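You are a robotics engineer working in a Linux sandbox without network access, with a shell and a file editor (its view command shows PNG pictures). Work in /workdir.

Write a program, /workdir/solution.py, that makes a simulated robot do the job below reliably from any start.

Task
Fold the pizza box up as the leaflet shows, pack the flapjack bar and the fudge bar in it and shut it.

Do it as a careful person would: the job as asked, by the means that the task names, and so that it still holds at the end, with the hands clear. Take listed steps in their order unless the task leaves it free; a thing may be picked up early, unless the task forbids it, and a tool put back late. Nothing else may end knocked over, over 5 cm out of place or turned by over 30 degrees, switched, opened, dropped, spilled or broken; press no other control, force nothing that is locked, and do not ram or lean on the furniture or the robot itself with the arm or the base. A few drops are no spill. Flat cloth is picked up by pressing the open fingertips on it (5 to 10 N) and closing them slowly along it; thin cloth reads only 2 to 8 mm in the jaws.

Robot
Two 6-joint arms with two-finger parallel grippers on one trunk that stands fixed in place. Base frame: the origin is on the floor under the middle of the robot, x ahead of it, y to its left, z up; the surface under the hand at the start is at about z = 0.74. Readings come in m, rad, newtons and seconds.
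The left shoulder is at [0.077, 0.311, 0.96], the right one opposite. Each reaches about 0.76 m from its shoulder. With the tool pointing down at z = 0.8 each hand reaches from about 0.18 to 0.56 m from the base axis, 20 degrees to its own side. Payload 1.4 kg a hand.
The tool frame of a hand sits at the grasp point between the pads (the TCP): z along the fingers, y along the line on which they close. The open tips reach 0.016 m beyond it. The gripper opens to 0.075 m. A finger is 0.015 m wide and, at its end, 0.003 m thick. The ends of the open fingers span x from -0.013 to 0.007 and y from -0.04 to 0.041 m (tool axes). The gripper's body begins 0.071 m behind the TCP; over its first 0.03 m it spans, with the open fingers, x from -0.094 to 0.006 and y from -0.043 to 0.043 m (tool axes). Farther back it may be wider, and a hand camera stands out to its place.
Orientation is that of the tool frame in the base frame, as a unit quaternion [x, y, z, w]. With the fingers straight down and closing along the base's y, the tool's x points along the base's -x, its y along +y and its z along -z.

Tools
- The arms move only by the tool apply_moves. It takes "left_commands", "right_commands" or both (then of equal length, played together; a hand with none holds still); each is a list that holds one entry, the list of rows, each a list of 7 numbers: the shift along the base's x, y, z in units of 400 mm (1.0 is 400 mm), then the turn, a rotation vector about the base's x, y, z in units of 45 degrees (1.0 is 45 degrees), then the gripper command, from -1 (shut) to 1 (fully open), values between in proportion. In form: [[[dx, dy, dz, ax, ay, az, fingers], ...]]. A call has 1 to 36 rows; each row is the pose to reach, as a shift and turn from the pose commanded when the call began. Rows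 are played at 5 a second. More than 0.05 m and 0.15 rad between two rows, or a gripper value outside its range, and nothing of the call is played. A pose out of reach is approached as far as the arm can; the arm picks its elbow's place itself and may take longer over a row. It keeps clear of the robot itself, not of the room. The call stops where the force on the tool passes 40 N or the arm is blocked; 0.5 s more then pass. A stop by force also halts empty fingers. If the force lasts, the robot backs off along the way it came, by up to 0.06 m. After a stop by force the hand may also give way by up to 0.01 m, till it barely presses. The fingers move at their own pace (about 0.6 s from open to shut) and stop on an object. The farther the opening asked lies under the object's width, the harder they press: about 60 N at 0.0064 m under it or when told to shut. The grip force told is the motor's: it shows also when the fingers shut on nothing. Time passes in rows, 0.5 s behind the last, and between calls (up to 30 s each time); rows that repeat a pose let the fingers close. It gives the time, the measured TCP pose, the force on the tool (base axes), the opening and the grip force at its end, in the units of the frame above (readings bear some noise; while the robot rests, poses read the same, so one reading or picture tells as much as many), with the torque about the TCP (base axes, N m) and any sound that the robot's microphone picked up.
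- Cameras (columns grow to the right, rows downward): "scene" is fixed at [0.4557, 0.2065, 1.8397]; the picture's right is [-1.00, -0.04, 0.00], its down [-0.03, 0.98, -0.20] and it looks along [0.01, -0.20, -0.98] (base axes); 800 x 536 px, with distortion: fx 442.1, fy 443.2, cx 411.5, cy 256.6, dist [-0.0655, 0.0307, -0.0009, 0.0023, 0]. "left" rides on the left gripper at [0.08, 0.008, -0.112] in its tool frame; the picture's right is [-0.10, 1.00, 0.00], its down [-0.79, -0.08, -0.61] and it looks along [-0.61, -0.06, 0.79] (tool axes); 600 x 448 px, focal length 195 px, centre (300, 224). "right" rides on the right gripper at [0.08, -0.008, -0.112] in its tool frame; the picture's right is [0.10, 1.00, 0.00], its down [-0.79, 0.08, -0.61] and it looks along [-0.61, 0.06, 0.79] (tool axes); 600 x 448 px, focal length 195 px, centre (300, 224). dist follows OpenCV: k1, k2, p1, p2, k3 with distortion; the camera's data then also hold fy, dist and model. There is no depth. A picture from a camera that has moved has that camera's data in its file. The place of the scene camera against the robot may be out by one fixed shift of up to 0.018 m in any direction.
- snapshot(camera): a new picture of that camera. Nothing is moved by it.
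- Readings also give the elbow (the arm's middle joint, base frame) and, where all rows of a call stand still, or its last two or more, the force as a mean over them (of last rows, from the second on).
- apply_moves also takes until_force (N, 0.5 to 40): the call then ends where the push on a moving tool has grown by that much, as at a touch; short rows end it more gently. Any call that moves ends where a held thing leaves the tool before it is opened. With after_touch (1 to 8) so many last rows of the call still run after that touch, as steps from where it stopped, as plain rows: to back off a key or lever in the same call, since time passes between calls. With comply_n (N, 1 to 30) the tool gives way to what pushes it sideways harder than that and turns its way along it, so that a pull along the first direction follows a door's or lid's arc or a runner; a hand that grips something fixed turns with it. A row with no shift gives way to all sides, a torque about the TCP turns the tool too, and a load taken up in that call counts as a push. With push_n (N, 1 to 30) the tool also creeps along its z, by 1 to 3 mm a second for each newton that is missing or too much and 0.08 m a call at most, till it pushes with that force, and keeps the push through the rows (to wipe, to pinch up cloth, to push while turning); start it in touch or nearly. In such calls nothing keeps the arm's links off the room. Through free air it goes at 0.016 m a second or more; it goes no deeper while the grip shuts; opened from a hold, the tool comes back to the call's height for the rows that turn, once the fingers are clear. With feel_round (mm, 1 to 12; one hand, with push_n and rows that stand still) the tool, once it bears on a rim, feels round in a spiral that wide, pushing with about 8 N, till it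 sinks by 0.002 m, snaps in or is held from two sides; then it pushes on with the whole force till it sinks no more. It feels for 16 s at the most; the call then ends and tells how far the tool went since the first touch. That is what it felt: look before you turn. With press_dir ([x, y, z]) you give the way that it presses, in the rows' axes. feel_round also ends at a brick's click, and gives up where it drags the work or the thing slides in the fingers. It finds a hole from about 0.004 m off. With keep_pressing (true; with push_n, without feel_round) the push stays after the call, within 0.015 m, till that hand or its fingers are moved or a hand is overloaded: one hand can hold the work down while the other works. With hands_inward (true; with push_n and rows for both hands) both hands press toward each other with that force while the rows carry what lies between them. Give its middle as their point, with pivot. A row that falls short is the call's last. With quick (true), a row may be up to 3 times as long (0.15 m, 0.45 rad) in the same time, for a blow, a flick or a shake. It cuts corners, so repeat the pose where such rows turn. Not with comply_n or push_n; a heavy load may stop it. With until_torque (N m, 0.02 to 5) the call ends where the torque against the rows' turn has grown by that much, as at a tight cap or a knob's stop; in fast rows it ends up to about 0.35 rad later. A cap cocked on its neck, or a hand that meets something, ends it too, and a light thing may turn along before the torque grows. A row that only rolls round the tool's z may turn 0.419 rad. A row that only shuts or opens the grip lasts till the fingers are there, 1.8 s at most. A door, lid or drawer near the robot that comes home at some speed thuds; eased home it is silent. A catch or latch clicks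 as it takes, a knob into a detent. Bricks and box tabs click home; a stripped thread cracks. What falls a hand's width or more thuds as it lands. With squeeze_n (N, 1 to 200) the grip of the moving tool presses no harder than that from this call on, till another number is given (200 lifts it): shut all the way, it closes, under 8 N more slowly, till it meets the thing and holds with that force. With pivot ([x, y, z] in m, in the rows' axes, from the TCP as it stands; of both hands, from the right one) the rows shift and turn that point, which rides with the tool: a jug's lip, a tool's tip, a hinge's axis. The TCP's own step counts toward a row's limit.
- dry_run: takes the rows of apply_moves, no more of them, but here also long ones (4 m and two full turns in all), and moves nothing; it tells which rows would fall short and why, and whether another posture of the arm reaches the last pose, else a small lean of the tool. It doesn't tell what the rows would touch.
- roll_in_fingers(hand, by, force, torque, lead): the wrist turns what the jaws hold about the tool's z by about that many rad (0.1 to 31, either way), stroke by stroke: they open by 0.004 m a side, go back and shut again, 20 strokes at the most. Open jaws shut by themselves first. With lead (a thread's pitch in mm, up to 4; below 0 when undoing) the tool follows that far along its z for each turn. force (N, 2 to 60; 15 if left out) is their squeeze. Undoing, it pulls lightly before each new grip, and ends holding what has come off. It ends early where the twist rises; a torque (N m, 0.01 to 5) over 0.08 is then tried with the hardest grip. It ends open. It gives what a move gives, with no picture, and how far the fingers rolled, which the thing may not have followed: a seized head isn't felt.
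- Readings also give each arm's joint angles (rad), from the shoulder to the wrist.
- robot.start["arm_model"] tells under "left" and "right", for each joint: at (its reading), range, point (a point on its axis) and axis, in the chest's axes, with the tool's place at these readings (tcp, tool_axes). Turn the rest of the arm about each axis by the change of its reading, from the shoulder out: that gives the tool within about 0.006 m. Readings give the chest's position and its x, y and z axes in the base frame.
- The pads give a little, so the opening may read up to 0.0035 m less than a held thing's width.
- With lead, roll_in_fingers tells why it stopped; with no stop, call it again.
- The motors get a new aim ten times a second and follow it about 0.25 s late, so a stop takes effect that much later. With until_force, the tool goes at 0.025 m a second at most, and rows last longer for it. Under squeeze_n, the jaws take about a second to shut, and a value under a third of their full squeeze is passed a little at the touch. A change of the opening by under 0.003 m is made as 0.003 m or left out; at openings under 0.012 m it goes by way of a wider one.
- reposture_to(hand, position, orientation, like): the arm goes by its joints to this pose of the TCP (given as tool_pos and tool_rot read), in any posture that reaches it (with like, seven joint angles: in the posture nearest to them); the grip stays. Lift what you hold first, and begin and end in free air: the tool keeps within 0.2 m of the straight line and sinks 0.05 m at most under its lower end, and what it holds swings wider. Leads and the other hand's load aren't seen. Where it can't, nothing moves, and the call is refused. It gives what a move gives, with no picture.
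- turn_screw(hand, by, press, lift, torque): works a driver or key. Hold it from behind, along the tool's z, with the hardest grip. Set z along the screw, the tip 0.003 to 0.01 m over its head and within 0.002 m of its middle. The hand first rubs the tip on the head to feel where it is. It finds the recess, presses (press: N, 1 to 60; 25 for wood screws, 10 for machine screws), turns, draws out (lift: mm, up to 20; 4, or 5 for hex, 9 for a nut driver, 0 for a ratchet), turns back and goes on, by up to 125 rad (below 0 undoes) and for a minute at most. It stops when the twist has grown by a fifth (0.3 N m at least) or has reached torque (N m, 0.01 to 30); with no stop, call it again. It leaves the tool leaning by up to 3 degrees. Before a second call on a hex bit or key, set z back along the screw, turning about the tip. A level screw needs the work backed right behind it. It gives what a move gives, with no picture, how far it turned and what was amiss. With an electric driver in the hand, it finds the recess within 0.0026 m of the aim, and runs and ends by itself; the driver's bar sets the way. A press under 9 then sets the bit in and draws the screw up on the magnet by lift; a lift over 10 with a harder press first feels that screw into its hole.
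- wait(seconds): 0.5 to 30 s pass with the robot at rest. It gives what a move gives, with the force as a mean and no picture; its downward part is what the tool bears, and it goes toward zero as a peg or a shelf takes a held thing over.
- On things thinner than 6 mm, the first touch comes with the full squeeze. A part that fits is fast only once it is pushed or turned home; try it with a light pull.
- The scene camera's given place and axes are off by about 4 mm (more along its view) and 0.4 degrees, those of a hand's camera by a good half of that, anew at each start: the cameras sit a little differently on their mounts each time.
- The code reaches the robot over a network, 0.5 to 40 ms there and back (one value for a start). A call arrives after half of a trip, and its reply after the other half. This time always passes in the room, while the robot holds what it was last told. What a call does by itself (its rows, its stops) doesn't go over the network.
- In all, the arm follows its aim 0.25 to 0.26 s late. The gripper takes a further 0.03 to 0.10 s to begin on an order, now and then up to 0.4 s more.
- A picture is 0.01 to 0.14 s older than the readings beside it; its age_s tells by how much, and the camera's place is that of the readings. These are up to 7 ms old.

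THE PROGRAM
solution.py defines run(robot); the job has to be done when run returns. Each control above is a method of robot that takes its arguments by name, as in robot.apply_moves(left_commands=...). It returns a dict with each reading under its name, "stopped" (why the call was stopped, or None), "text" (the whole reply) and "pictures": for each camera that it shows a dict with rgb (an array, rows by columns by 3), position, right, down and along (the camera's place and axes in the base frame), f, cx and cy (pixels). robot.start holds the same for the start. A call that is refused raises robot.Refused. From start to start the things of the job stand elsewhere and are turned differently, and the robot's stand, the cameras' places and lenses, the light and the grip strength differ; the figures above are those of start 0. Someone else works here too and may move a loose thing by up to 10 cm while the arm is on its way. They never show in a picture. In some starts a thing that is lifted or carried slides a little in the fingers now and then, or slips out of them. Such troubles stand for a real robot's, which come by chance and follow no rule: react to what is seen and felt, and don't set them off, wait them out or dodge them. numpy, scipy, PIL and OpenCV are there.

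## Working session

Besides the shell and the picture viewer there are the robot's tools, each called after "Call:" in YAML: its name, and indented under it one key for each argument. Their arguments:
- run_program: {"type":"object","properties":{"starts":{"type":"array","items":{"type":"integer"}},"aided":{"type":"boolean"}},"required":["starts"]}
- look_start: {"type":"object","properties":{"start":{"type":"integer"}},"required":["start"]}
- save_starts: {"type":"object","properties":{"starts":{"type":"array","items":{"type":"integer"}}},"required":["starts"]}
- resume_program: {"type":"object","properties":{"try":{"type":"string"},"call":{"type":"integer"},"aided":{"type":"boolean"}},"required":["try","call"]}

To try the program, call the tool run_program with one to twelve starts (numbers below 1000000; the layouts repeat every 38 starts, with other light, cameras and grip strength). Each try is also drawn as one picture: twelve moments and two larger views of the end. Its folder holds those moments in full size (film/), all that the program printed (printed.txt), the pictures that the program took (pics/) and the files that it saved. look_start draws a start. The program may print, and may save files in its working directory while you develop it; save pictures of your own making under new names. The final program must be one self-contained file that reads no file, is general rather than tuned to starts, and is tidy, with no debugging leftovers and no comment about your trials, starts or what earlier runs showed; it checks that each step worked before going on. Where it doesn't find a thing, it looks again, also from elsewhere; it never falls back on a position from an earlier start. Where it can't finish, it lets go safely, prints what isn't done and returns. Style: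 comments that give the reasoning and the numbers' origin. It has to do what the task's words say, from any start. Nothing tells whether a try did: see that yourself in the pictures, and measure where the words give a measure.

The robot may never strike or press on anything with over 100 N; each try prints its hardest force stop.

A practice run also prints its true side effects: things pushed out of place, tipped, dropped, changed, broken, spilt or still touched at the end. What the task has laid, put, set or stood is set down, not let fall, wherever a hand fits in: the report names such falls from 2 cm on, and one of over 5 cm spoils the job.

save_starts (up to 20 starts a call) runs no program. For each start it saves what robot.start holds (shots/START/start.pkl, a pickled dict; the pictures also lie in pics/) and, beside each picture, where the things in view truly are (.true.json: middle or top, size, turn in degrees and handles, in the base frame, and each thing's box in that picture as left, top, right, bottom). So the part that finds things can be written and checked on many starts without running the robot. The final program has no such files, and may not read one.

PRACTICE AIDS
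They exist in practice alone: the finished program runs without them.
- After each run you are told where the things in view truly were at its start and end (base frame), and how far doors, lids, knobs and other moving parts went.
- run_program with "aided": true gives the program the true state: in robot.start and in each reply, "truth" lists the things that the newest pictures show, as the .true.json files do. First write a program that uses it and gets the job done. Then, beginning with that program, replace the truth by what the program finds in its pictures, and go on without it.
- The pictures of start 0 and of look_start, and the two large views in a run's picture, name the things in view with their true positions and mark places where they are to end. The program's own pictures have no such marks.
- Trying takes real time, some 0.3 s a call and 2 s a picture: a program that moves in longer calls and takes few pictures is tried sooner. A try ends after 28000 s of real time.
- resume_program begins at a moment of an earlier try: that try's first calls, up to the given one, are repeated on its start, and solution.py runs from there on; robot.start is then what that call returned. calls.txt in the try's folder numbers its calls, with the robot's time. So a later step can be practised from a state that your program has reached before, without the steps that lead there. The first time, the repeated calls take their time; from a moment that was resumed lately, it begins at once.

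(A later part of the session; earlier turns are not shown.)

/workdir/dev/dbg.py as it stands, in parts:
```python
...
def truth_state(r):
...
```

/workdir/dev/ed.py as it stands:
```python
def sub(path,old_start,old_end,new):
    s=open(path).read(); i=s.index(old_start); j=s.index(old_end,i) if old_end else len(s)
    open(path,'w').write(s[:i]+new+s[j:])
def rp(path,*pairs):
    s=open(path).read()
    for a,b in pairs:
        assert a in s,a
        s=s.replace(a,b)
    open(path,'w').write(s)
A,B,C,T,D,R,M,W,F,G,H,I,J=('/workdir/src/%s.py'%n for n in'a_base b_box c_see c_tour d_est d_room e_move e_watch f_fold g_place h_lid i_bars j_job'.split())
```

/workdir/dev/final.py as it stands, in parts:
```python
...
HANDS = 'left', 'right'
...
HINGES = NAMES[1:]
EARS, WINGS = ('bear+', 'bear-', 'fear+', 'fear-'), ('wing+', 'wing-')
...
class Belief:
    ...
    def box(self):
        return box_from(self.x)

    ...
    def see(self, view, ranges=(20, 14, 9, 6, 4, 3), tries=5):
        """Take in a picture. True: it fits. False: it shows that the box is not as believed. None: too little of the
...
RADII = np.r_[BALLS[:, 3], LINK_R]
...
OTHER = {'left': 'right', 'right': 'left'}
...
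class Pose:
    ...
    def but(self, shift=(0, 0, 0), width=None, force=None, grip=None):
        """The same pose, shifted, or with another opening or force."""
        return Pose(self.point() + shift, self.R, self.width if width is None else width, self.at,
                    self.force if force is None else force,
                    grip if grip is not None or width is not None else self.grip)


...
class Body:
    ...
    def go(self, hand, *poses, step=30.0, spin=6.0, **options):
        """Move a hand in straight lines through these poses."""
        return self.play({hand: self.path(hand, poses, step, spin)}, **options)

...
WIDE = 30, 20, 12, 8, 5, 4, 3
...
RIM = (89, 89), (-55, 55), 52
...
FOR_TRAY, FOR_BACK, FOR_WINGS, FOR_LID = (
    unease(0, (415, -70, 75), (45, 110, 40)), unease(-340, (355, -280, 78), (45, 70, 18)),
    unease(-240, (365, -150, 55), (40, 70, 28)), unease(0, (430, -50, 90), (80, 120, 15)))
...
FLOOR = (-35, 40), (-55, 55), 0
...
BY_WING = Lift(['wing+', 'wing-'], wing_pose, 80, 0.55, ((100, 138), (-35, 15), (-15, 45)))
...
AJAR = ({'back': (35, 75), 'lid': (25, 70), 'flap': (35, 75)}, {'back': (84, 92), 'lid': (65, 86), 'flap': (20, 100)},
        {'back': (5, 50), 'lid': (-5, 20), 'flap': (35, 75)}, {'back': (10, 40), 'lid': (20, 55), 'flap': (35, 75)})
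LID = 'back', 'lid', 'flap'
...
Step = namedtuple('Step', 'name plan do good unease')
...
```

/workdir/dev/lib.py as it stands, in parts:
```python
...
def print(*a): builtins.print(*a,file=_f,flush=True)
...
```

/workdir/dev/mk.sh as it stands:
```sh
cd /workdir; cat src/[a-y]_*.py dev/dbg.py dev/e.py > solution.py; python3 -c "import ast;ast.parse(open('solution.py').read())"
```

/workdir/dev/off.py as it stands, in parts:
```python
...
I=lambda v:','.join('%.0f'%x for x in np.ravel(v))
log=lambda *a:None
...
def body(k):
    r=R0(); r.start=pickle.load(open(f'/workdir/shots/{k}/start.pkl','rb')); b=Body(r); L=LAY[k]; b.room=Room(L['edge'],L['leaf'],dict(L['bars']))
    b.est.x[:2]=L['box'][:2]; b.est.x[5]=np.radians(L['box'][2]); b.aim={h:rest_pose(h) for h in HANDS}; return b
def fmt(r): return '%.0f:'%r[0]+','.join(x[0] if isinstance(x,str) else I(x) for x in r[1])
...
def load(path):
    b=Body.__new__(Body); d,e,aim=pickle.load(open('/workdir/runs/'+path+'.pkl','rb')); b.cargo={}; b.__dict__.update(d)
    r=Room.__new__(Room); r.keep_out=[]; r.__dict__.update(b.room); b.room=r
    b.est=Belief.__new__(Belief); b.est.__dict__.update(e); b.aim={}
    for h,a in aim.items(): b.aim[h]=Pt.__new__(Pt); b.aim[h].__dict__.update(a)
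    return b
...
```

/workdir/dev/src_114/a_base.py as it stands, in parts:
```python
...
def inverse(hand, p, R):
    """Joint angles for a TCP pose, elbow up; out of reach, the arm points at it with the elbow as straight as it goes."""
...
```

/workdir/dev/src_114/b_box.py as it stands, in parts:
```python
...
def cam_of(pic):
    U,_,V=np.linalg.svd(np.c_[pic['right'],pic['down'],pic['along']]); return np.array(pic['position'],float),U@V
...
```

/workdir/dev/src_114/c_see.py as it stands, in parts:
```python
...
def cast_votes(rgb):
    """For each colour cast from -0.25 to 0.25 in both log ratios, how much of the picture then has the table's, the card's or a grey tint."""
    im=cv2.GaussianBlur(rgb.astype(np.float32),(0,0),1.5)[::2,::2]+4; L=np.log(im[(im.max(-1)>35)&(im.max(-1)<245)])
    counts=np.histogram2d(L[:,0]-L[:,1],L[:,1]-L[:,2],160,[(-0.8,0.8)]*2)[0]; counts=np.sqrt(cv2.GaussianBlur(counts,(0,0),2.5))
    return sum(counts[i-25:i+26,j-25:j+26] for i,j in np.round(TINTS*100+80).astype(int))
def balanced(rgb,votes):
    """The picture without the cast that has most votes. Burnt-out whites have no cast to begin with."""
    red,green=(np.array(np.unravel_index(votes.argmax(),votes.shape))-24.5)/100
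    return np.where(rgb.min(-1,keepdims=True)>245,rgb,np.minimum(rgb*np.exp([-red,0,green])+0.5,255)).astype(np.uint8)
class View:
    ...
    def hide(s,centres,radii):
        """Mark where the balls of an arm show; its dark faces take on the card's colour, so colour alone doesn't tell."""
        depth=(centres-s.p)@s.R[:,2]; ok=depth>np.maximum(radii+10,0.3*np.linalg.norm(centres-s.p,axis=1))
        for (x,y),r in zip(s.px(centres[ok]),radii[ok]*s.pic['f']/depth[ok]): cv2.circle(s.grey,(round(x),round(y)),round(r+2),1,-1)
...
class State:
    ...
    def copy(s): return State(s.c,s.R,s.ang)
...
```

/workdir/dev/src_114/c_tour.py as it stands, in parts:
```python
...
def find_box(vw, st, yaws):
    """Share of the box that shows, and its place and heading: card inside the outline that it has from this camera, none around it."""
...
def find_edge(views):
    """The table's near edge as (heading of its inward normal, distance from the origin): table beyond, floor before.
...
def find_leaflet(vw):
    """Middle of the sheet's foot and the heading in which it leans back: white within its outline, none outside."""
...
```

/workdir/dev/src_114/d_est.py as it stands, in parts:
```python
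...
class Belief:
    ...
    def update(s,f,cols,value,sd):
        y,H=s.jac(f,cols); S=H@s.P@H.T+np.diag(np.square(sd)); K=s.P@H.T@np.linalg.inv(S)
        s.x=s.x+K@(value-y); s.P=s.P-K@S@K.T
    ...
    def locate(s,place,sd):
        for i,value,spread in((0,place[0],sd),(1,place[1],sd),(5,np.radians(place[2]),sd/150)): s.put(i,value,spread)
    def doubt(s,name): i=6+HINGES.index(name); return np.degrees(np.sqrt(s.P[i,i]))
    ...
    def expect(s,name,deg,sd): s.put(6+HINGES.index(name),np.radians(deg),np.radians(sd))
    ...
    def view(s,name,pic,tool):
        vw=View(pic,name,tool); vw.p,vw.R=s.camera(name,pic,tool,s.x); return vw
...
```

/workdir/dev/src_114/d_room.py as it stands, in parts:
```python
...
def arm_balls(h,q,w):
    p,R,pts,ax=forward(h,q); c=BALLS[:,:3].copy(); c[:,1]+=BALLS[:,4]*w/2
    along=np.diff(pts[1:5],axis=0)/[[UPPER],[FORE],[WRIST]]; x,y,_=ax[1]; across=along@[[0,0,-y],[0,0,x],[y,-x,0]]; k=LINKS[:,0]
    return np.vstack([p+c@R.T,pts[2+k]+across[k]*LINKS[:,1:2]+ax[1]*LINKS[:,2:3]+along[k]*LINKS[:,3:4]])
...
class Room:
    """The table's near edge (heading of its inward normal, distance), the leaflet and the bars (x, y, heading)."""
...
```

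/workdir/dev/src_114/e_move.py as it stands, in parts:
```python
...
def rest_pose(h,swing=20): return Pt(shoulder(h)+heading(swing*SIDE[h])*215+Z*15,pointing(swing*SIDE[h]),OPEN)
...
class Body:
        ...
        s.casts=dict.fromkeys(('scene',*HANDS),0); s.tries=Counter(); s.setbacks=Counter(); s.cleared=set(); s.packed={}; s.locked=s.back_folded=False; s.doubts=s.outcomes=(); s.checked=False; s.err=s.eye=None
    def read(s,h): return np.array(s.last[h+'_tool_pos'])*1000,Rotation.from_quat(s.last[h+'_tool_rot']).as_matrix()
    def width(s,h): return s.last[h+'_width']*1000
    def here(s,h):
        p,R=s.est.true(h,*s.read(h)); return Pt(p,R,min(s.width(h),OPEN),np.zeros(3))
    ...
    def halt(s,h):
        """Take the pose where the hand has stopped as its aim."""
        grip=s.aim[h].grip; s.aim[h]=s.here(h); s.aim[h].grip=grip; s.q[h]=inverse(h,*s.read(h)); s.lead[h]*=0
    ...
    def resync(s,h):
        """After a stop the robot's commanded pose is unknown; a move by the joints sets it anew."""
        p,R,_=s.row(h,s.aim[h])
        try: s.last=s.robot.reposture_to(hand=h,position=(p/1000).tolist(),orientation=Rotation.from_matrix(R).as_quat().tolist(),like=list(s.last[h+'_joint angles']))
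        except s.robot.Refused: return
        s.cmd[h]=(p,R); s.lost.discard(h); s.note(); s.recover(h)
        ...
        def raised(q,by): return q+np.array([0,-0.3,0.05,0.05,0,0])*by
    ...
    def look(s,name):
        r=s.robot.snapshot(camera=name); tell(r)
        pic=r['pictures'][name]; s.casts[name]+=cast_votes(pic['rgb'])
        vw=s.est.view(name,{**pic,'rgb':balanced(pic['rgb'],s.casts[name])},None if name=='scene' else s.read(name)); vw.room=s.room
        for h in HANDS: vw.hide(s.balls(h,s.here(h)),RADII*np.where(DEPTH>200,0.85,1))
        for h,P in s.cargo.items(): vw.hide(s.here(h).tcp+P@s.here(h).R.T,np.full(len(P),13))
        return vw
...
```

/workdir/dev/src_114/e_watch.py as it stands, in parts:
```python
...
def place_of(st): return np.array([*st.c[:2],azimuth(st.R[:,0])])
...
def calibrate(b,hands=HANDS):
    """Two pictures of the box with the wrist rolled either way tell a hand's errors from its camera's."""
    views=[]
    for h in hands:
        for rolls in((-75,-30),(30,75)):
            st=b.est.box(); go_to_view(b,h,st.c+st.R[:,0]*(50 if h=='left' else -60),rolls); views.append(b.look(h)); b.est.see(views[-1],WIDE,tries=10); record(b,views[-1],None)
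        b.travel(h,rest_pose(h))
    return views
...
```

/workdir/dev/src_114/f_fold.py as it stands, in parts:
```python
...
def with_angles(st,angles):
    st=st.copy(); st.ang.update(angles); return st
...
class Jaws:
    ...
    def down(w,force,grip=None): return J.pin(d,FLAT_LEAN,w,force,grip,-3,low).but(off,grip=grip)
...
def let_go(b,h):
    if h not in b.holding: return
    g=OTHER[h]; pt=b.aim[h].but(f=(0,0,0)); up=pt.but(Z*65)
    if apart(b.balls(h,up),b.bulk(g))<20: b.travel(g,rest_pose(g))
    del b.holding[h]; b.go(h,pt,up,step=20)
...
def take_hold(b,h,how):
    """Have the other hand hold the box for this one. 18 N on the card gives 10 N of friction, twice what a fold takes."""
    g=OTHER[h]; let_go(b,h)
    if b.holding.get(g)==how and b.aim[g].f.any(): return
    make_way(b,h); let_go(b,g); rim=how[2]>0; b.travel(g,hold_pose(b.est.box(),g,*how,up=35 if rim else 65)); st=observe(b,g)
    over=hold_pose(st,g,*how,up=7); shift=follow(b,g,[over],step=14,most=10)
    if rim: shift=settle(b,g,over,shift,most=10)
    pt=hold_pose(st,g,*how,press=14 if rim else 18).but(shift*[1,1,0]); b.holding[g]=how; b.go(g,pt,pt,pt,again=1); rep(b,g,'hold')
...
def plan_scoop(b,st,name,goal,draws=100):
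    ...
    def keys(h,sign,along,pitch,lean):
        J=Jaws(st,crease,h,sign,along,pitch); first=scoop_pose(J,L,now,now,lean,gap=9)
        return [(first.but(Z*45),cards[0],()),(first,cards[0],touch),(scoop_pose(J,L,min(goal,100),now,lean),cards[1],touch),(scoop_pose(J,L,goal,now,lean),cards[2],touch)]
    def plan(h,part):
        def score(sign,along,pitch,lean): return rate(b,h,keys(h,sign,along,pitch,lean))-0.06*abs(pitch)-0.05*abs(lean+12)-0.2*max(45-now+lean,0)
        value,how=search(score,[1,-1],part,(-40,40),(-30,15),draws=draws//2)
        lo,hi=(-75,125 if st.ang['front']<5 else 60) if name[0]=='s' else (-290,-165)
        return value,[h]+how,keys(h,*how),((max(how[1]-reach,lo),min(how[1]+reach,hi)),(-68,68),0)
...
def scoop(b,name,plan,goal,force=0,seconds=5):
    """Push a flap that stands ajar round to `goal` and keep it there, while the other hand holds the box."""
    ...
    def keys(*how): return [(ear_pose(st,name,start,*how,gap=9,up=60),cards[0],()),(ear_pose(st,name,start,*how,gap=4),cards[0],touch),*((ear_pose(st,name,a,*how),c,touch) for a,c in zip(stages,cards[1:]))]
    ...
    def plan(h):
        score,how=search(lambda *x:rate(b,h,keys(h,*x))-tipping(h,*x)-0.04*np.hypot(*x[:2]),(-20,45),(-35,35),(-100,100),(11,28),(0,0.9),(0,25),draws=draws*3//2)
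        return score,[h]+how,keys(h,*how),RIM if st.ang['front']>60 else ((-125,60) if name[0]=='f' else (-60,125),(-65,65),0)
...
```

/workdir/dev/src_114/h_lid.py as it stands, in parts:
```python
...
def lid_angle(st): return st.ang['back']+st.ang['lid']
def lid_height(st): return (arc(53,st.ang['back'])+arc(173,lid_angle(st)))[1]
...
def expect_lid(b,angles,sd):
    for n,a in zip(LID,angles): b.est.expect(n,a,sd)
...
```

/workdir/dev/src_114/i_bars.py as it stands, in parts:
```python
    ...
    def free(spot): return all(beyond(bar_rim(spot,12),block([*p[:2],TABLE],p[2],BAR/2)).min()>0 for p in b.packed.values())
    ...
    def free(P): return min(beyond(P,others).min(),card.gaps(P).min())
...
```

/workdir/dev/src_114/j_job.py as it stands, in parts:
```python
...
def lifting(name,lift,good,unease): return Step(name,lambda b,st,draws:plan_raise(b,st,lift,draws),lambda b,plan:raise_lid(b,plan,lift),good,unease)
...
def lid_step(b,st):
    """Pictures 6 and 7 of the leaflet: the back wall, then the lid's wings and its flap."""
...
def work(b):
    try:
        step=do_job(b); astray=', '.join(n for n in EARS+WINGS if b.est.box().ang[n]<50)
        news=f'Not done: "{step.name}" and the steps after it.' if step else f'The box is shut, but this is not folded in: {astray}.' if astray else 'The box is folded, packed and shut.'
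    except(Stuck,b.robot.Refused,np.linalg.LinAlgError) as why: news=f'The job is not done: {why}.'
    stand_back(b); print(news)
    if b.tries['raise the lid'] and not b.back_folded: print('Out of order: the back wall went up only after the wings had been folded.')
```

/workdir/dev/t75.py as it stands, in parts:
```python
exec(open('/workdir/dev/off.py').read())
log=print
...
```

```bash
cd /workdir && p=runs/114_start129/pics; python3 dev/tile.py view/a.jpg 4 0.62 $p/514_right.png $p/531_right.png $p/535_right.png $p/543_left.png $p/559_right.png $p/563_left.png $p/571_left.png $p/575_left.png; cat $p/559_right.json; sed -n '1,/def recheck/p' src/d_est.py | cut -c1-200; grep -n "^RIM" src/*.py
```

```text
{"position": [0.3548, -0.3525, 1.0276], "right": [-0.9991, -0.0291, -0.0302], "down": [-0.0412, 0.5553, 0.8306], "along": [-0.0074, 0.8311, -0.556], "f": 195.0, "cx": 300.0, "cy": 224.0, "age_s": 0.031}ARM={'left':NB,'right':NB+28}; SCENE=NB+56
def arm_pose(h,q,e):
    p0,R0,pts,ax=forward(h,q); qq=q+e[:6]; qq[1:5]+=e[18:22]*weight_torque(pts,ax,R0)
    p,R,_,_=forward(h,qq); Rb=turn(e[15:18])
    return Rb@(p-pts[0])+pts[0]+e[12:15]+e[22:25]-p0,turn(e[25:28])@Rb@R@R0.T
LOCAL=np.array([0.9]*3+[0.004]*3)
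class Belief:
    def __init__(s,start):
        arm=np.r_[[0.004,0.008,0.008,0.05,0.04,0.04],[2]*3,[0.005]*3,[25,25,6],[0.008,0.012,0.003],[0.002,0.002,0.007,0.009],LOCAL]
        s.x=np.zeros(SCENE+6); s.x[2]=TABLE
        s.P=np.diag(np.r_[[30,30,0.2,0.001,0.001,0.1],[0.002]*len(HINGES),arm,arm,[10,10,10,0.007,0.007,0.007]]**2)
        s.free=np.ones(len(HINGES),bool)
        for h in HANDS:
            o=ARM[h]; s.x[o+18:o+22]=[0.002,0.001,0.013,0.02]; s.x[o+16]=-0.012; s.x[o+1]=-0.008
            q=np.delete(start[h+'_joint angles'],2)
            s.update(lambda x:arm_pose(h,q,x[o:o+28])[0],range(o,o+28),np.zeros(3),[4,4,4])
    def jac(s,f,cols):
        y=f(s.x); H=np.zeros((len(y),len(s.x)))
        for i in cols:
            x=s.x.copy(); x[i]+=1e-4; H[:,i]=(f(x)-y)/1e-4
        return y,H
    def update(s,f,cols,value,sd):
        y,H=s.jac(f,cols); S=H@s.P@H.T+np.diag(np.square(sd)); K=s.P@H.T@np.linalg.inv(S)
        s.x=s.x+K@(value-y); s.P=s.P-K@S@K.T
    def box(s): return box_from(s.x)
    def loosen(s,place=0,yaw=0,creases=0):
        """Allow for a slide of the box and for a change in the creases that have been folded."""
        i=np.r_[0,1,5,6:NB]; s.P[i,i]+=np.r_[place,place,np.radians(yaw),np.radians(creases)*s.free*(abs(s.x[6:NB])>0.05)]**2
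    def locate(s,place,sd):
        for i,value,spread in((0,place[0],sd),(1,place[1],sd),(5,np.radians(place[2]),sd/150)): s.put(i,value,spread)
    def doubt(s,name): i=6+HINGES.index(name); return np.degrees(np.sqrt(s.P[i,i]))
    def put(s,i,value,sd): s.x[i]=value; s.P[i,:]=0; s.P[:,i]=0; s.P[i,i]=sd*sd
    def expect(s,name,deg,sd): s.put(6+HINGES.index(name),np.radians(deg),np.radians(sd))
    def fix(s,angles):
        for name,deg in angles.items(): s.expect(name,deg,0.7); s.free[HINGES.index(name)]=False
    def moved(s,h,amount):
        i=np.arange(ARM[h]+22,ARM[h]+28); k=np.exp(-amount)
        s.x[i]*=k; s.P[i,:]*=k; s.P[:,i]*=k; s.P[i,i]+=(1-k*k)*LOCAL**2
    def true(s,h,p,R,x=None):
        x=s.x if x is None else x
        dp,dR=arm_pose(h,inverse(h,p,R),x[ARM[h]:ARM[h]+28]); return p+dp,dR@R
    def joints(s,h,p,R,rounds=3):
        q=inverse(h,p,R)
        for _ in range(rounds):
            dp,dR=arm_pose(h,q,s.x[ARM[h]:ARM[h]+28]); q=inverse(h,p-dp,dR.T@R)
        return q
    def camera(s,name,pic,tool,x):
        p,R=cam_of(pic); p=p*1000
        if name=='scene': return p+x[SCENE:SCENE+3],turn(x[SCENE+3:])@R
        tp,tR=s.true(name,*tool,x); o=ARM[name]; M=tR@turn(x[o+9:o+12])@tool[1].T
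        return tp+tR@x[o+6:o+9]+M@(p-tool[0]),M@R
    def view(s,name,pic,tool):
        vw=View(pic,name,tool); vw.p,vw.R=s.camera(name,pic,tool,s.x); return vw
    def see(s,vw,ranges=(20,14,9,6,4,3),tries=5):
        """Take in a picture. True: it fits. False: it shows that the box is not as believed. None: too little of the box shows."""
        name=vw.name; p0,R0=s.camera(name,vw.pic,vw.tool,s.x); pivot=p0 if name=='scene' else s.true(name,*vw.tool)[0]
        def f(x):
            p,R=s.camera(name,vw.pic,vw.tool,x); D=R@R0.T
            return np.r_[x[:NB],p+D@(pivot-p0)-pivot,(D[2,1]-D[1,2])/2,(D[0,2]-D[2,0])/2,(D[1,0]-D[0,1])/2]
        y0,H=s.jac(f,range(SCENE,SCENE+6) if name=='scene' else range(ARM[name],ARM[name]+28)); H[:NB,:NB]=np.eye(NB)
        C=H@s.P@H.T+np.diag(np.r_[np.zeros(NB),[0.2]*3,[0.0007]*3]**2)+np.eye(NB+6)*1e-12
        unsure=[i for i in range(6,NB) if C[i,i]>np.radians(3.5)**2]; spread={}
        def refine(y):
            y,Cp=fit(vw,y0,C,p0,R0,pivot,ranges[-2:],y)
            for i in unsure: y[i],spread[i]=scan(vw,y,i,y0[i],np.sqrt(C[i,i]))
            return fit(vw,y0,C,p0,R0,pivot,ranges[-3:],y) if unsure else (y,Cp)
        y,Cp=refine(fit(vw,y0,C,p0,R0,pivot,ranges[:-2])[0])
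        if vw.share<0.72:
            first=best=(vw.score,y); L=np.linalg.cholesky(C); dice=np.random.default_rng(0)
            for _ in range(tries):
                start=y0+L@dice.normal(size=len(y0)); start[6:NB]=first[1][6:NB]; y,_=fit(vw,y0,C,p0,R0,pivot,ranges,start)
                if vw.score>best[0]: best=(vw.score,y)
                if vw.share>0.75: break
            y,Cp=fit(vw,y0,C,p0,R0,pivot,ranges[-2:],best[1]) if best is first else refine(best[1])
        if vw.count<14 or vw.share<0.52: return False if vw.miss>16 else None
        K=s.P@H.T@np.linalg.inv(C); s.x=s.x+K@(y-y0); P=s.P-K@(C-Cp)@K.T; s.P=(P+P.T)/2
        for i in unsure:
            if spread[i]>np.radians(3.5): s.put(i,s.x[i],spread[i])
        return True
    def recheck(s,vw,flaps):
src/f_fold.py:99:RIM=((89,89),(-55,55),52)
```

View /workdir/view/a.jpg

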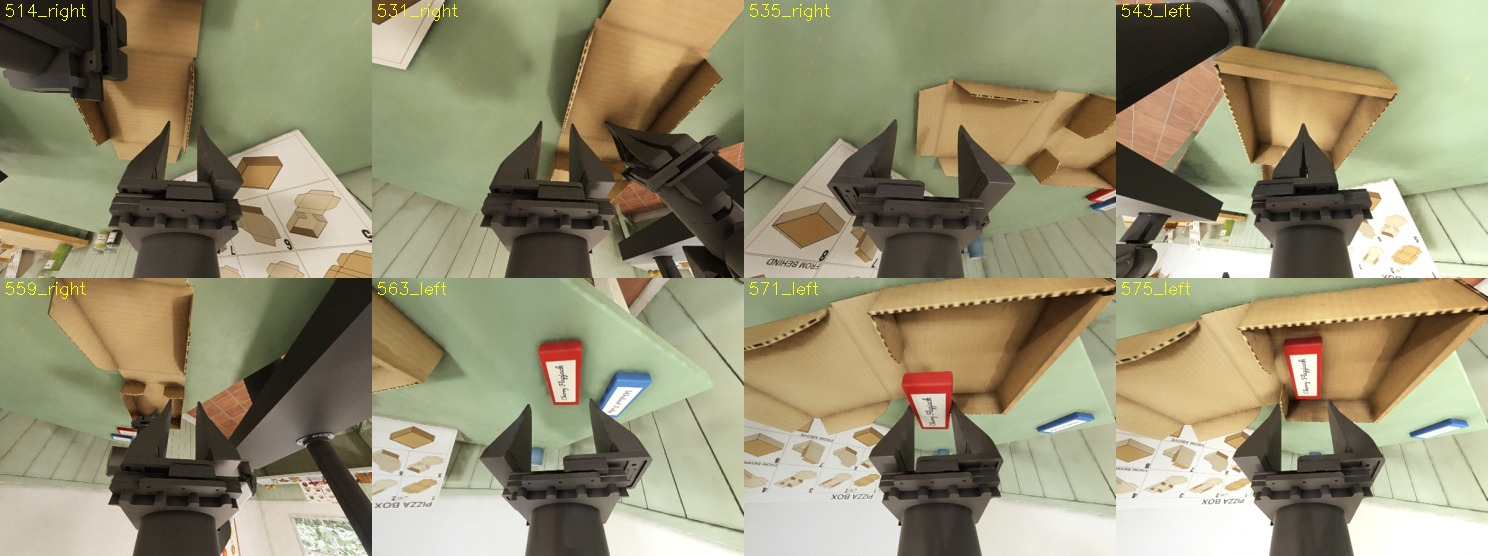

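```bash
cd /workdir && cat > dev/t76.py <<'E'
exec(open('/workdir/dev/off.py').read())
from PIL import Image
from multiprocessing import Pool
def mount(h):
    s=pickle.load(open('/workdir/shots/0/start.pkl','rb')); p,R=cam_of(s['pictures'][h]); tp=np.array(s[h+'_tool_pos'])*1000; tR=Rotation.from_quat(s[h+'_tool_rot']).as_matrix()
    return (p*1000-tp)@tR,tR.T@R
def one(a):
    n,h,ang=a; f='/workdir/runs/114_start129/pics/%d_%s'%(n,h); pic=json.load(open(f+'.json')); pic['rgb']=np.array(Image.open(f+'.png').convert('RGB'))
    pic['rgb']=balanced(pic['rgb'],cast_votes(pic['rgb']))
    b=load('111_start119/ck_37'); b.room.edge=(-45,150); b.room.bars={}; b.room.leaflet=(600,-400,-49); p,R=cam_of(pic); mp,mR=mount(h); tR=R@mR.T; tool=(p*1000-tR@mp,tR)
    est=body(15).est; est.free=b.est.free.copy()
    for k,v in {**b.est.box().ang,'wing+':88,'wing-':86,**ang}.items(): est.expect(k,v,0.7 if not est.free[HINGES.index(k)] else 7 if k in WINGS+LID else 3)
    vw=est.view(h,pic,tool); vw.room=b.room; vw.hide(arm_balls(h,inverse(h,*tool),40),RADII)
    sc,*place=find_box(vw,est.box(),np.arange(40,120,4)); est.locate(place,10); seen=est.see(vw,WIDE,tries=8); st=est.box()
    return '%d%s %.2f %s %.2f B%s '%(n,h[0],sc,seen,vw.share,I(place_of(st)))+' '.join('%s=%.0f~%.0f'%(k,st.ang[k],est.doubt(k)) for k in WINGS+LID)
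flat={'back':0,'lid':0}; up={'back':24,'lid':0,'flap':55}; bent={'back':20,'lid':13,'flap':60}
J=[(531,'right',{**flat,'flap':15}),(535,'right',{**flat,'flap':15}),(540,'right',{**flat,'flap':55}),(547,'right',{**flat,'flap':55})]+[(n,h,up) for n,h in((559,'right'),(571,'left'),(575,'left'),(586,'left'),(590,'left'),(592,'left'),(598,'right'))]+[(n,h,bent) for n,h in((629,'right'),(631,'right'),(634,'left'),(670,'right'),(672,'right'),(676,'left'))]
with Pool(4) as P:
    for r in P.map(one,J): print(r)
E
timeout 500 python3 dev/t76.py
```

```text
531r 0.44 True 0.77 B453,-18,88 wing+=98~2 wing-=87~2 back=-2~4 lid=3~4 flap=18~6
535r 0.64 True 0.88 B451,-19,85 wing+=94~2 wing-=84~6 back=0~2 lid=0~3 flap=17~5
540r 0.58 True 0.92 B455,-15,84 wing+=93~2 wing-=85~5 back=-0~2 lid=1~2 flap=60~2
547r 0.28 True 0.93 B445,-10,88 wing+=92~3 wing-=79~3 back=1~3 lid=-0~3 flap=63~2
559r 0.57 True 0.82 B451,-10,87 wing+=89~2 wing-=81~3 back=20~3 lid=-3~4 flap=55~6
571l 0.77 False 0.05 B500,-300,116 wing+=88~7 wing-=86~7 back=24~7 lid=0~7 flap=55~7
575l 0.80 False 0.06 B504,-308,118 wing+=88~7 wing-=86~7 back=24~7 lid=0~7 flap=55~7
586l 0.77 False 0.01 B584,-356,122 wing+=88~7 wing-=86~7 back=24~7 lid=0~7 flap=55~7
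590l 0.67 False 0.02 B584,-356,122 wing+=88~7 wing-=86~7 back=24~7 lid=0~7 flap=55~7
592l 0.70 False 0.31 B448,-188,105 wing+=88~7 wing-=86~7 back=24~7 lid=0~7 flap=55~7
598r 0.51 False 0.26 B440,0,122 wing+=88~7 wing-=86~7 back=24~7 lid=0~7 flap=55~7
629r 0.35 True 0.93 B461,21,90 wing+=85~2 wing-=85~4 back=7~3 lid=8~3 flap=60~7
631r 0.05 False 0.13 B500,-184,118 wing+=88~7 wing-=86~7 back=20~7 lid=13~7 flap=60~7
634l 0.44 True 0.69 B482,16,89 wing+=85~5 wing-=81~3 back=9~4 lid=4~5 flap=60~7
670r 0.36 False 0.45 B500,108,89 wing+=88~7 wing-=86~7 back=20~7 lid=13~7 flap=60~7
672r -0.13 False 0.00 B444,-428,47 wing+=88~7 wing-=86~7 back=20~7 lid=13~7 flap=60~7
676l 0.56 False 0.29 B628,-284,122 wing+=88~7 wing-=86~7 back=20~7 lid=13~7 flap=60~7
```

```bash
cd /workdir && sed -n '/^def plan_scoop/,/^SHUT=/p' src/f_fold.py | cut -c1-260; python3 - <<'E'
L=[l.split() for l in open('/workdir/runs/114_start129/calls.txt') if l[0].isdigit()]
print([(l[0],l[1]) for l in L if 'snapshot' in l and 1230<float(l[1])<1420])
E
grep -n "^== next_step" -A8 dev/notes2.txt | cut -c1-200; grep -n "^== lay_lid" -A4 dev/notes2.txt | cut -c1-200; grep -n "^== shut_lid" -A8 dev/notes2.txt | cut -c1-200; grep -n "AJAR\|FLOOR\|RIM" dev/notes*.txt | cut -c1-220; ls -l --time-style=full-iso runs/114_start129/pics/59[02]_left.json; cat runs/114_start129/pics/590_left.json
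```

```text
def plan_scoop(b,st,name,goal,draws=100):
    crease,L,span=FLAPS[name]; now=st.ang[name]; cards=[Card(with_angles(st,{name:a})) for a in(now,min(goal,100),goal)]; touch=(name,PANELS[name][0])
    def keys(h,sign,along,pitch,lean):
        J=Jaws(st,crease,h,sign,along,pitch); first=scoop_pose(J,L,now,now,lean,gap=9)
        return [(first.but(Z*45),cards[0],()),(first,cards[0],touch),(scoop_pose(J,L,min(goal,100),now,lean),cards[1],touch),(scoop_pose(J,L,goal,now,lean),cards[2],touch)]
    def plan(h,part):
        def score(sign,along,pitch,lean): return rate(b,h,keys(h,sign,along,pitch,lean))-0.06*abs(pitch)-0.05*abs(lean+12)-0.2*max(45-now+lean,0)
        value,how=search(score,[1,-1],part,(-40,40),(-30,15),draws=draws//2)
        lo,hi=(-75,125 if st.ang['front']<5 else 60) if name[0]=='s' else (-290,-165)
        return value,[h]+how,keys(h,*how),((max(how[1]-reach,lo),min(how[1]+reach,hi)),(-68,68),0)
    cuts=np.linspace(*span,4); reach=110 if name[0]=='s' else 60
    return best_pair(b,st,[plan(h,tuple(cuts[i:i+2])) for h in HANDS for i in range(3)],draws)
def scoop(b,name,plan,goal,force=0,seconds=5):
    """Push a flap that stands ajar round to `goal` and keep it there, while the other hand holds the box."""
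    _,(*how,lean),hold=plan; h=how[0]; crease,L,_=FLAPS[name]; take_hold(b,h,hold)
    st=b.est.box(); now=st.ang[name]; b.travel(h,scoop_pose(Jaws(st,crease,*how),L,now,now,lean,gap=9).but(Z*45))
    st=observe(b,h); J=Jaws(st,crease,*how); begin=now=max(st.ang[name],0); free=min(goal,130)
    def pose(a,**k): return scoop_pose(J,L,a,now,lean,**k)
    def pushing(a): return pose(a,force=(np.interp(a,[25,60],[2,0]),np.interp(a,[0,90,150],[1,2.5,4])*min(0.3+(a-now)/40,1)))
    ears=[n for n in HINGES if PANELS[n][0]==name]; stood={name:(max(now-5,20),105)}
    b.outcomes=({**stood,**{n:(st.ang[n]-6,st.ang[n]+6) for n in ears}},{**stood,**dict.fromkeys(ears,(-50,8))})[:1+bool(force)]
    shift=follow(b,h,[pose(now,gap=9)],step=14)
    for end in([85] if begin<70<95<free else [])+[free]:
        rows=[pushing(a) for a in np.linspace(begin,end,int(abs(end-begin)/8)+2)]; shift=follow(b,h,rows,shift*0.7,most=12); begin=end; rep(b,h,'at%d'%end)
    if goal>free:
        rows=[pushing(a) for a in np.linspace(free,goal,4)[1:]]
        if force:
            rows=[rows[0].but(shift*[1,1,0],f=-J.out*4.5-Z*4)]
            for down in range(8,force+1,4):
                pt=pose(goal).but(shift*[1,1,0],f=-J.out*7-Z*down); b.go(h,*rows,pt,pt,step=6,again=1); rows=[]; rep(b,h,str(down))
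                if b.here(h).point(pt.at)[2]<pt.point()[2]+1: break
        else: settle(b,h,rows[-1],follow(b,h,rows,shift*0.7,step=6,most=12),most=14)
    b.wait(seconds); rep(b,h,'held')
    back=min(max(rest_angle(goal),now),85); b.go(h,*[pose(a,force=(0,(a-100)/15)) for a in(130,105) if a<goal],pose(back,gap=6),pose(back,gap=6).but(Z*50),step=14,again=1,carry_on=True)
    review(b,h)
# ---------------------------------------------------------------- the ears
SHUT=BALLS[BALLS[:,4]!=0]
[('523', '1236.2'), ('525', '1239.9'), ('533', '1253.7'), ('537', '1260.3'), ('539', '1267.2'), ('545', '1275.5'), ('555', '1296.1'), ('575', '1330.0'), ('577', '1336.0'), ('580', '1352.6'), ('585', '1365.3'), ('595', '1391.6')]
138:== next_step n=name
139-The first thing that is still to be done, or None.
140-== take_step
141-@ if-40<plan[0] || A near miss may be the random search's fault, so it is searched again more thoroughly.
142-== do_job
143-Take step after step; returns the one that could not be done, or None. A step that is broken off is followed by a fresh look. The limits only keep a hopeless state from going on for ever.
144-== stand_back
145-Let go of everything and take both hands away from the work.
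146-== run
74:== lay_lid
75-@ b.go(h,*(lay_pose(st,h,a,*how)forainnp.linspace || If it rose again after an earlier go, it is held down for longer.
76-== raised
77-The angles of the back wall and the lid for this total. The wall stops at the ears; `fold` is what the lid's crease has already.
78-== plan_lay
90:== shut_lid K=jaws
91-@ forain(40,70,110 || The holding hand leaves the rim just before the lid comes down on it.
92-@ try:tuck_flap || Whatever comes of the tuck, the hand backs off along the lid's arc, so that a lid that springs up isn't caught on it.
93-== tuck_flap
94-@ pt=tuck_pose(J,rise,now,gap=7) || The flap is turned well past square, so that its edge lies behind the front wall as the lid sinks.
95-@ ifb.err@J.out>-8 || Only a finger that has got there has the flap turned in. A lid that then sinks under a light push has its flap inside; one that doesn't has it on the rim.
96-@ pt=lid(180,9) || The lid's creases take their set while it is held down: the longer, the more often it has sprung open.
97-== lid_state
98-== check_lid
dev/notes1.txt:38:@ RIM= || A patch to press on: range of u, range of v, height. This one is the top of the rolled front wall.
dev/notes1.txt:44:@ FLOOR= || The patch of the floor on which the holding hand is clear of the ears and the front wall.
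dev/notes1.txt:48:@ AJAR= || The states in which a lid that didn't stay shut may be found: half open, nearly shut, fallen back, and fallen back with its own crease folded.
-rw-r--r-- 1 agent agent 197 1970-01-01 00:00:00.000000000 +0000 runs/114_start129/pics/590_left.json
-rw-r--r-- 1 agent agent 200 1970-01-01 00:00:00.000000000 +0000 runs/114_start129/pics/592_left.json
{"position": [0.3149, 0.0134, 0.8705], "right": [0.127, 0.9777, 0.1674], "down": [0.1867, -0.1892, 0.964], "along": [0.9742, -0.0911, -0.2066], "f": 195.0, "cx": 300.0, "cy": 224.0, "age_s": 0.016}
```

```bash
cd /workdir && python3 - <<'E'
exec(open('/workdir/dev/ed.py').read())
rp(H,("FLOOR=((-35,40),(-55,55),0)\n","FLOOR=((-35,40),(-55,55),0)\ndef tray_patch(b):\n    \"\"\"Where the tray is held down: on its floor, or on its rim once bars lie there.\"\"\"\n    return RIM if b.packed else FLOOR\n"),
 ("return score,[h]+how,keys(h,*how),FLOOR","return score,[h]+how,keys(h,*how),tray_patch(b)"),
 ("return value,[h,name]+how,keys(name,h,*how),FLOOR","return value,[h,name]+how,keys(name,h,*how),tray_patch(b)"),
 ("    b.outcomes=({'back':(-2,10),'lid':(-6,4)},{'back':(8,now+5),'lid':(-8,8)})\n","    b.outcomes=(LAID,) if b.packed else ({'back':(-2,10),'lid':(-6,4)},{'back':(8,now+5),'lid':(-8,8)})\n"),
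 ("def lay_pose(","LAID={'back':(-2,20),'lid':(-3,25)}\ndef lay_pose("),
 ("def wing_pose(",'''def plan_mend(b,st,name,draws=100): return plan_scoop(b,with_angles(st,raised(0)),name,162,draws)
def mend_wing(b,name,plan):
    """Crease a wing once more. A lid that has been swung over no longer lies flat by itself, but does while the other hand pins it down."""
    _,(h,*_),hold=plan; take_hold(b,h,hold); expect_lid(b,(0,0),2)
    try: scoop(b,name,plan,162,0,5)
    finally: b.outcomes=({**LAID,name:(74,102)},)
    let_go(b,OTHER[h])
def wing_pose('''),
 ("b.outcomes=b.doubts=AJAR; b.checked=False","b.outcomes=[{**o,**dict.fromkeys(WINGS,(74,102))} for o in AJAR]; b.doubts=AJAR; b.checked=False"))
rp(J,("def next_step(b):",'''def mend_step(b,st):
    """A wing that leans out comes down on its side wall and stops the lid. The more often the lid has failed to shut, the less of a lean is let pass."""
    n=min(WINGS,key=st.ang.get); failures=b.tries['shut the lid']
    if not failures or st.ang[n]>min(82+failures,86) or lid_angle(st)>130 or b.tries['mend '+n]>=min(failures,3): return None
    if lid_height(st)>45 and b.tries['open the lid']<failures: return Step('open the lid',plan_lay,lay_lid,3,FOR_BACK)
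    return Step('mend '+n,lambda b,st,draws:plan_mend(b,st,n,draws),lambda b,plan:mend_wing(b,n,plan),6,FOR_WINGS)
def next_step(b):'''),
 ("    if not b.tries['raise the lid'] or lid_angle(st)<11: return lid_step(b,st)\n","    mend=mend_step(b,st)\n    if mend: return mend\n    if not b.tries['raise the lid'] or lid_angle(st)<11: return lid_step(b,st)\n"))
E
cat > dev/e.py <<'E'
def run(robot):
    b=Body(robot); old=load(robot,'/workdir/runs/111_start119/ck_37.pkl'); global survey
    for h in HANDS: b.halt(h); b.resync(h)
    b.room=Room((-45,150),(600,-400,-49),{}); b.est.free=old.est.free.copy()
    for k,v in {**old.est.box().ang,'wing+':90,'wing-':87,'back':22,'lid':0,'flap':60,'bear+':94,'bear-':94}.items(): b.est.expect(k,v,2 if b.est.free[HINGES.index(k)] else 0.7)
    for h in HANDS: b.go(h,b.here(h).but(Z*(60 if h=='left' else 0))); b.go(h,rest_pose(h),free=True)
    vw=b.look('scene'); T=truth_state(_shot[0]); b.room.leaflet=tuple(find_leaflet(vw)[1:]); b.est.locate(place_of(T),6); b.locked=b.back_folded=True
    views=[vw]+calibrate(b); b.room.edge=find_edge(views)[1:]; log('room',I(b.room.leaflet),I(b.room.edge))
    b.packed={'flapjack':np.array([-36,0,90.]),'fudge':np.array([32,0,90.])}
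    b.tries.update({'raise the lid':1,'lay the lid back':1,'crease wing+':1,'crease wing-':1,'pinch wing+':1,'pinch wing-':1,'pinch flap':1})
    survey=lambda b:None; work(b)
E
sh dev/mk.sh; cat > dev/t77.py <<'E'
exec(open('/workdir/dev/off.py').read())
b=load('111_start119/ck_39'); b.packed['fudge']=np.array([32,0,90.]); b.room.bars={}; b.holding={}; b.tries['shut the lid']=1
for ang in({'back':15,'lid':13,'wing-':75},{'back':2,'lid':10,'wing-':75},{'back':2,'lid':6,'wing-':88},{'back':15,'lid':13,'wing-':88}):
    for k,v in ang.items(): b.est.expect(k,v,2)
    s=next_step(b); p=s.plan(b,b.est.box(),100); print(ang,s.name,fmt(p),p[2] and I(p[2]))
E
python3 dev/t77.py
```

```text
{'back': 15, 'lid': 13, 'wing-': 75} open the lid 14:r,112,21,-0,1,24 89,-2,52,5,-1,-1
{'back': 2, 'lid': 10, 'wing-': 75} mend wing- 13:r,1,-214,-0,-5 -165,9,0,26,-12,-79
{'back': 2, 'lid': 6, 'wing-': 88} lay the lid back 14:r,190,9,-0,-0,100 89,-0,52,4,-0,-1
{'back': 15, 'lid': 13, 'wing-': 88} shut the lid 13:r,-1,0,-11,-40 89,1,52,4,-24,50
```

```bash
cd /workdir && python3 - <<'E'
exec(open('/workdir/dev/ed.py').read())
rp(J,("    return lifting('raise the lid',BY_WING,4,FOR_LID)\n","    return RAISING\n"),
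 ("def lacks(","RAISING=lifting('raise the lid',BY_WING,4,FOR_LID)\ndef lacks("),
 ("lid_angle(st)<11: return lid_step(b,st)\n","lid_angle(st)<11: return RAISING if b.packed else lid_step(b,st)\n"))
E
sh dev/mk.sh; python3 dev/t77.py
```

```text
{'back': 15, 'lid': 13, 'wing-': 75} open the lid 14:r,112,21,-0,1,24 89,-2,52,5,-1,-1
{'back': 2, 'lid': 10, 'wing-': 75} mend wing- 13:r,1,-214,-0,-5 -165,9,0,26,-12,-79
{'back': 2, 'lid': 6, 'wing-': 88} raise the lid 5:r,w,1,110,-31,18 89,-1,52,4,-23,9
{'back': 15, 'lid': 13, 'wing-': 88} shut the lid 13:r,-1,0,-13,-40 89,-1,52,6,-23,40
```

Call:
resume_program:
  try: "114_start129"
  call: 537
  aided: true

```text
start 129: the program ran to its end; ended at 1810 s after 204 calls; force stops 1, the hardest at 40 N; side effects: none; picture: runs/115_start129/film.png
truly, at the start (base frame, m): pizza box middle [0.424, -0.205, 0.741], turned 98.0 degrees; flapjack bar middle [0.591, 0.108, 0.748], turned -151.0 degrees; pizza box inside top [0.422, -0.205, 0.743], turned 98.0 degrees; fudge bar middle [0.47, 0.036, 0.748], turned -6.0 degrees; pizza box back wall middle [0.306, -0.22, 0.741], turned to -0.0 degrees (shut 90.0, open 0.0); pizza box right back ear middle [0.292, -0.108, 0.741], turned to 0.0 degrees (shut 90.0, open 0.0); pizza box left back ear middle [0.322, -0.332, 0.741], turned to 0.0 degrees (shut 90.0, open 0.0); pizza box right side middle [0.409, -0.092, 0.741], turned to 0.0 degrees (shut 90.0, open 0.0); pizza box lid middle [0.194, -0.235, 0.741], turned to 0.0 degrees (shut 90.0, open 0.0); pizza box left side middle [0.438, -0.317, 0.741], turned to -0.0 degrees (shut 90.0, open 0.0); pizza box right lid wing middle [0.177, -0.133, 0.741], turned to 0.0 degrees (shut 90.0, open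 0.0); pizza box left lid wing middle [0.204, -0.337, 0.741], turned to 0.0 degrees (shut 90.0, open 0.0); pizza box front wall middle [0.541, -0.189, 0.741], turned to -0.0 degrees (shut 90.0, open 0.0); pizza box right front ear middle [0.525, -0.077, 0.741], turned to -0.0 degrees (shut 90.0, open 0.0); pizza box wall top middle [0.57, -0.185, 0.741], turned to -0.0 degrees (shut 90.0, open 0.0); pizza box left front ear middle [0.555, -0.301, 0.741], turned to -0.0 degrees (shut 90.0, open 0.0)
truly, at the end (base frame, m): pizza box middle [0.456, -0.003, 0.741], turned -178.0 degrees; flapjack bar middle [0.462, -0.047, 0.751], turned -179.0 degrees; fudge bar middle [0.462, 0.023, 0.751], turned -2.0 degrees; pizza box right back ear middle [0.401, -0.093, 0.768], turned to 91.0 degrees (shut 90.0, open 0.0); pizza box back wall middle [0.459, -0.096, 0.768], turned to 88.8 degrees (shut 90.0, open 0.0); pizza box wall top middle [0.453, 0.085, 0.795], turned to 87.1 degrees (shut 90.0, open 0.0); pizza box front wall middle [0.453, 0.088, 0.768], turned to 89.5 degrees (shut 90.0, open 0.0); pizza box inner wall middle [0.453, 0.081, 0.769], turned to 92.1 degrees (shut 90.0, open 0.0); pizza box lid flap middle [0.453, 0.077, 0.766], turned to 86.6 degrees (shut 90.0, open 0.0); pizza box right lid wing middle [0.373, -0.009, 0.77], turned to 88.6 degrees (shut 90.0, open 0.0); pizza box right side middle [0.369, -0.006, 0.768], turned to 89.6 degrees (shut 90.0, open 0.0); leaflet middle [0.676, -0.471, 0.873], turned -139.0 degrees
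truly, parts that move: pizza box back wall turns from 90 (shut) to 0 (open) degrees: -0 at the start, -0.7 to 91 on the way, 88.8 at the end; pizza box right back ear turns from 90 (shut) to 0 (open) degrees: 0 at the start, -12.9 to 163.1 on the way, 91 at the end; pizza box left back ear turns from 90 (shut) to 0 (open) degrees: 0 at the start, -15 to 171 on the way, 90.9 at the end; pizza box right side turns from 90 (shut) to 0 (open) degrees: 0 at the start, 0 to 140.9 on the way, 89.6 at the end; pizza box lid turns from 90 (shut) to 0 (open) degrees: 0 at the start, -4.9 to 93.9 on the way, 93.4 at the end; pizza box left side turns from 90 (shut) to 0 (open) degrees: -0 at the start, -0 to 141.9 on the way, 89.6 at the end; pizza box right lid wing turns from 90 (shut) to 0 (open) degrees: 0 at the start, 0 to 164.1 on the way, 88.6 at the end; pizza box left lid wing turns from 90 (shut) to 0 (open) degrees: 0 at the start, 0 to 155.2 on the way, 91.4 at the end
The box is folded, packed and shut.
```

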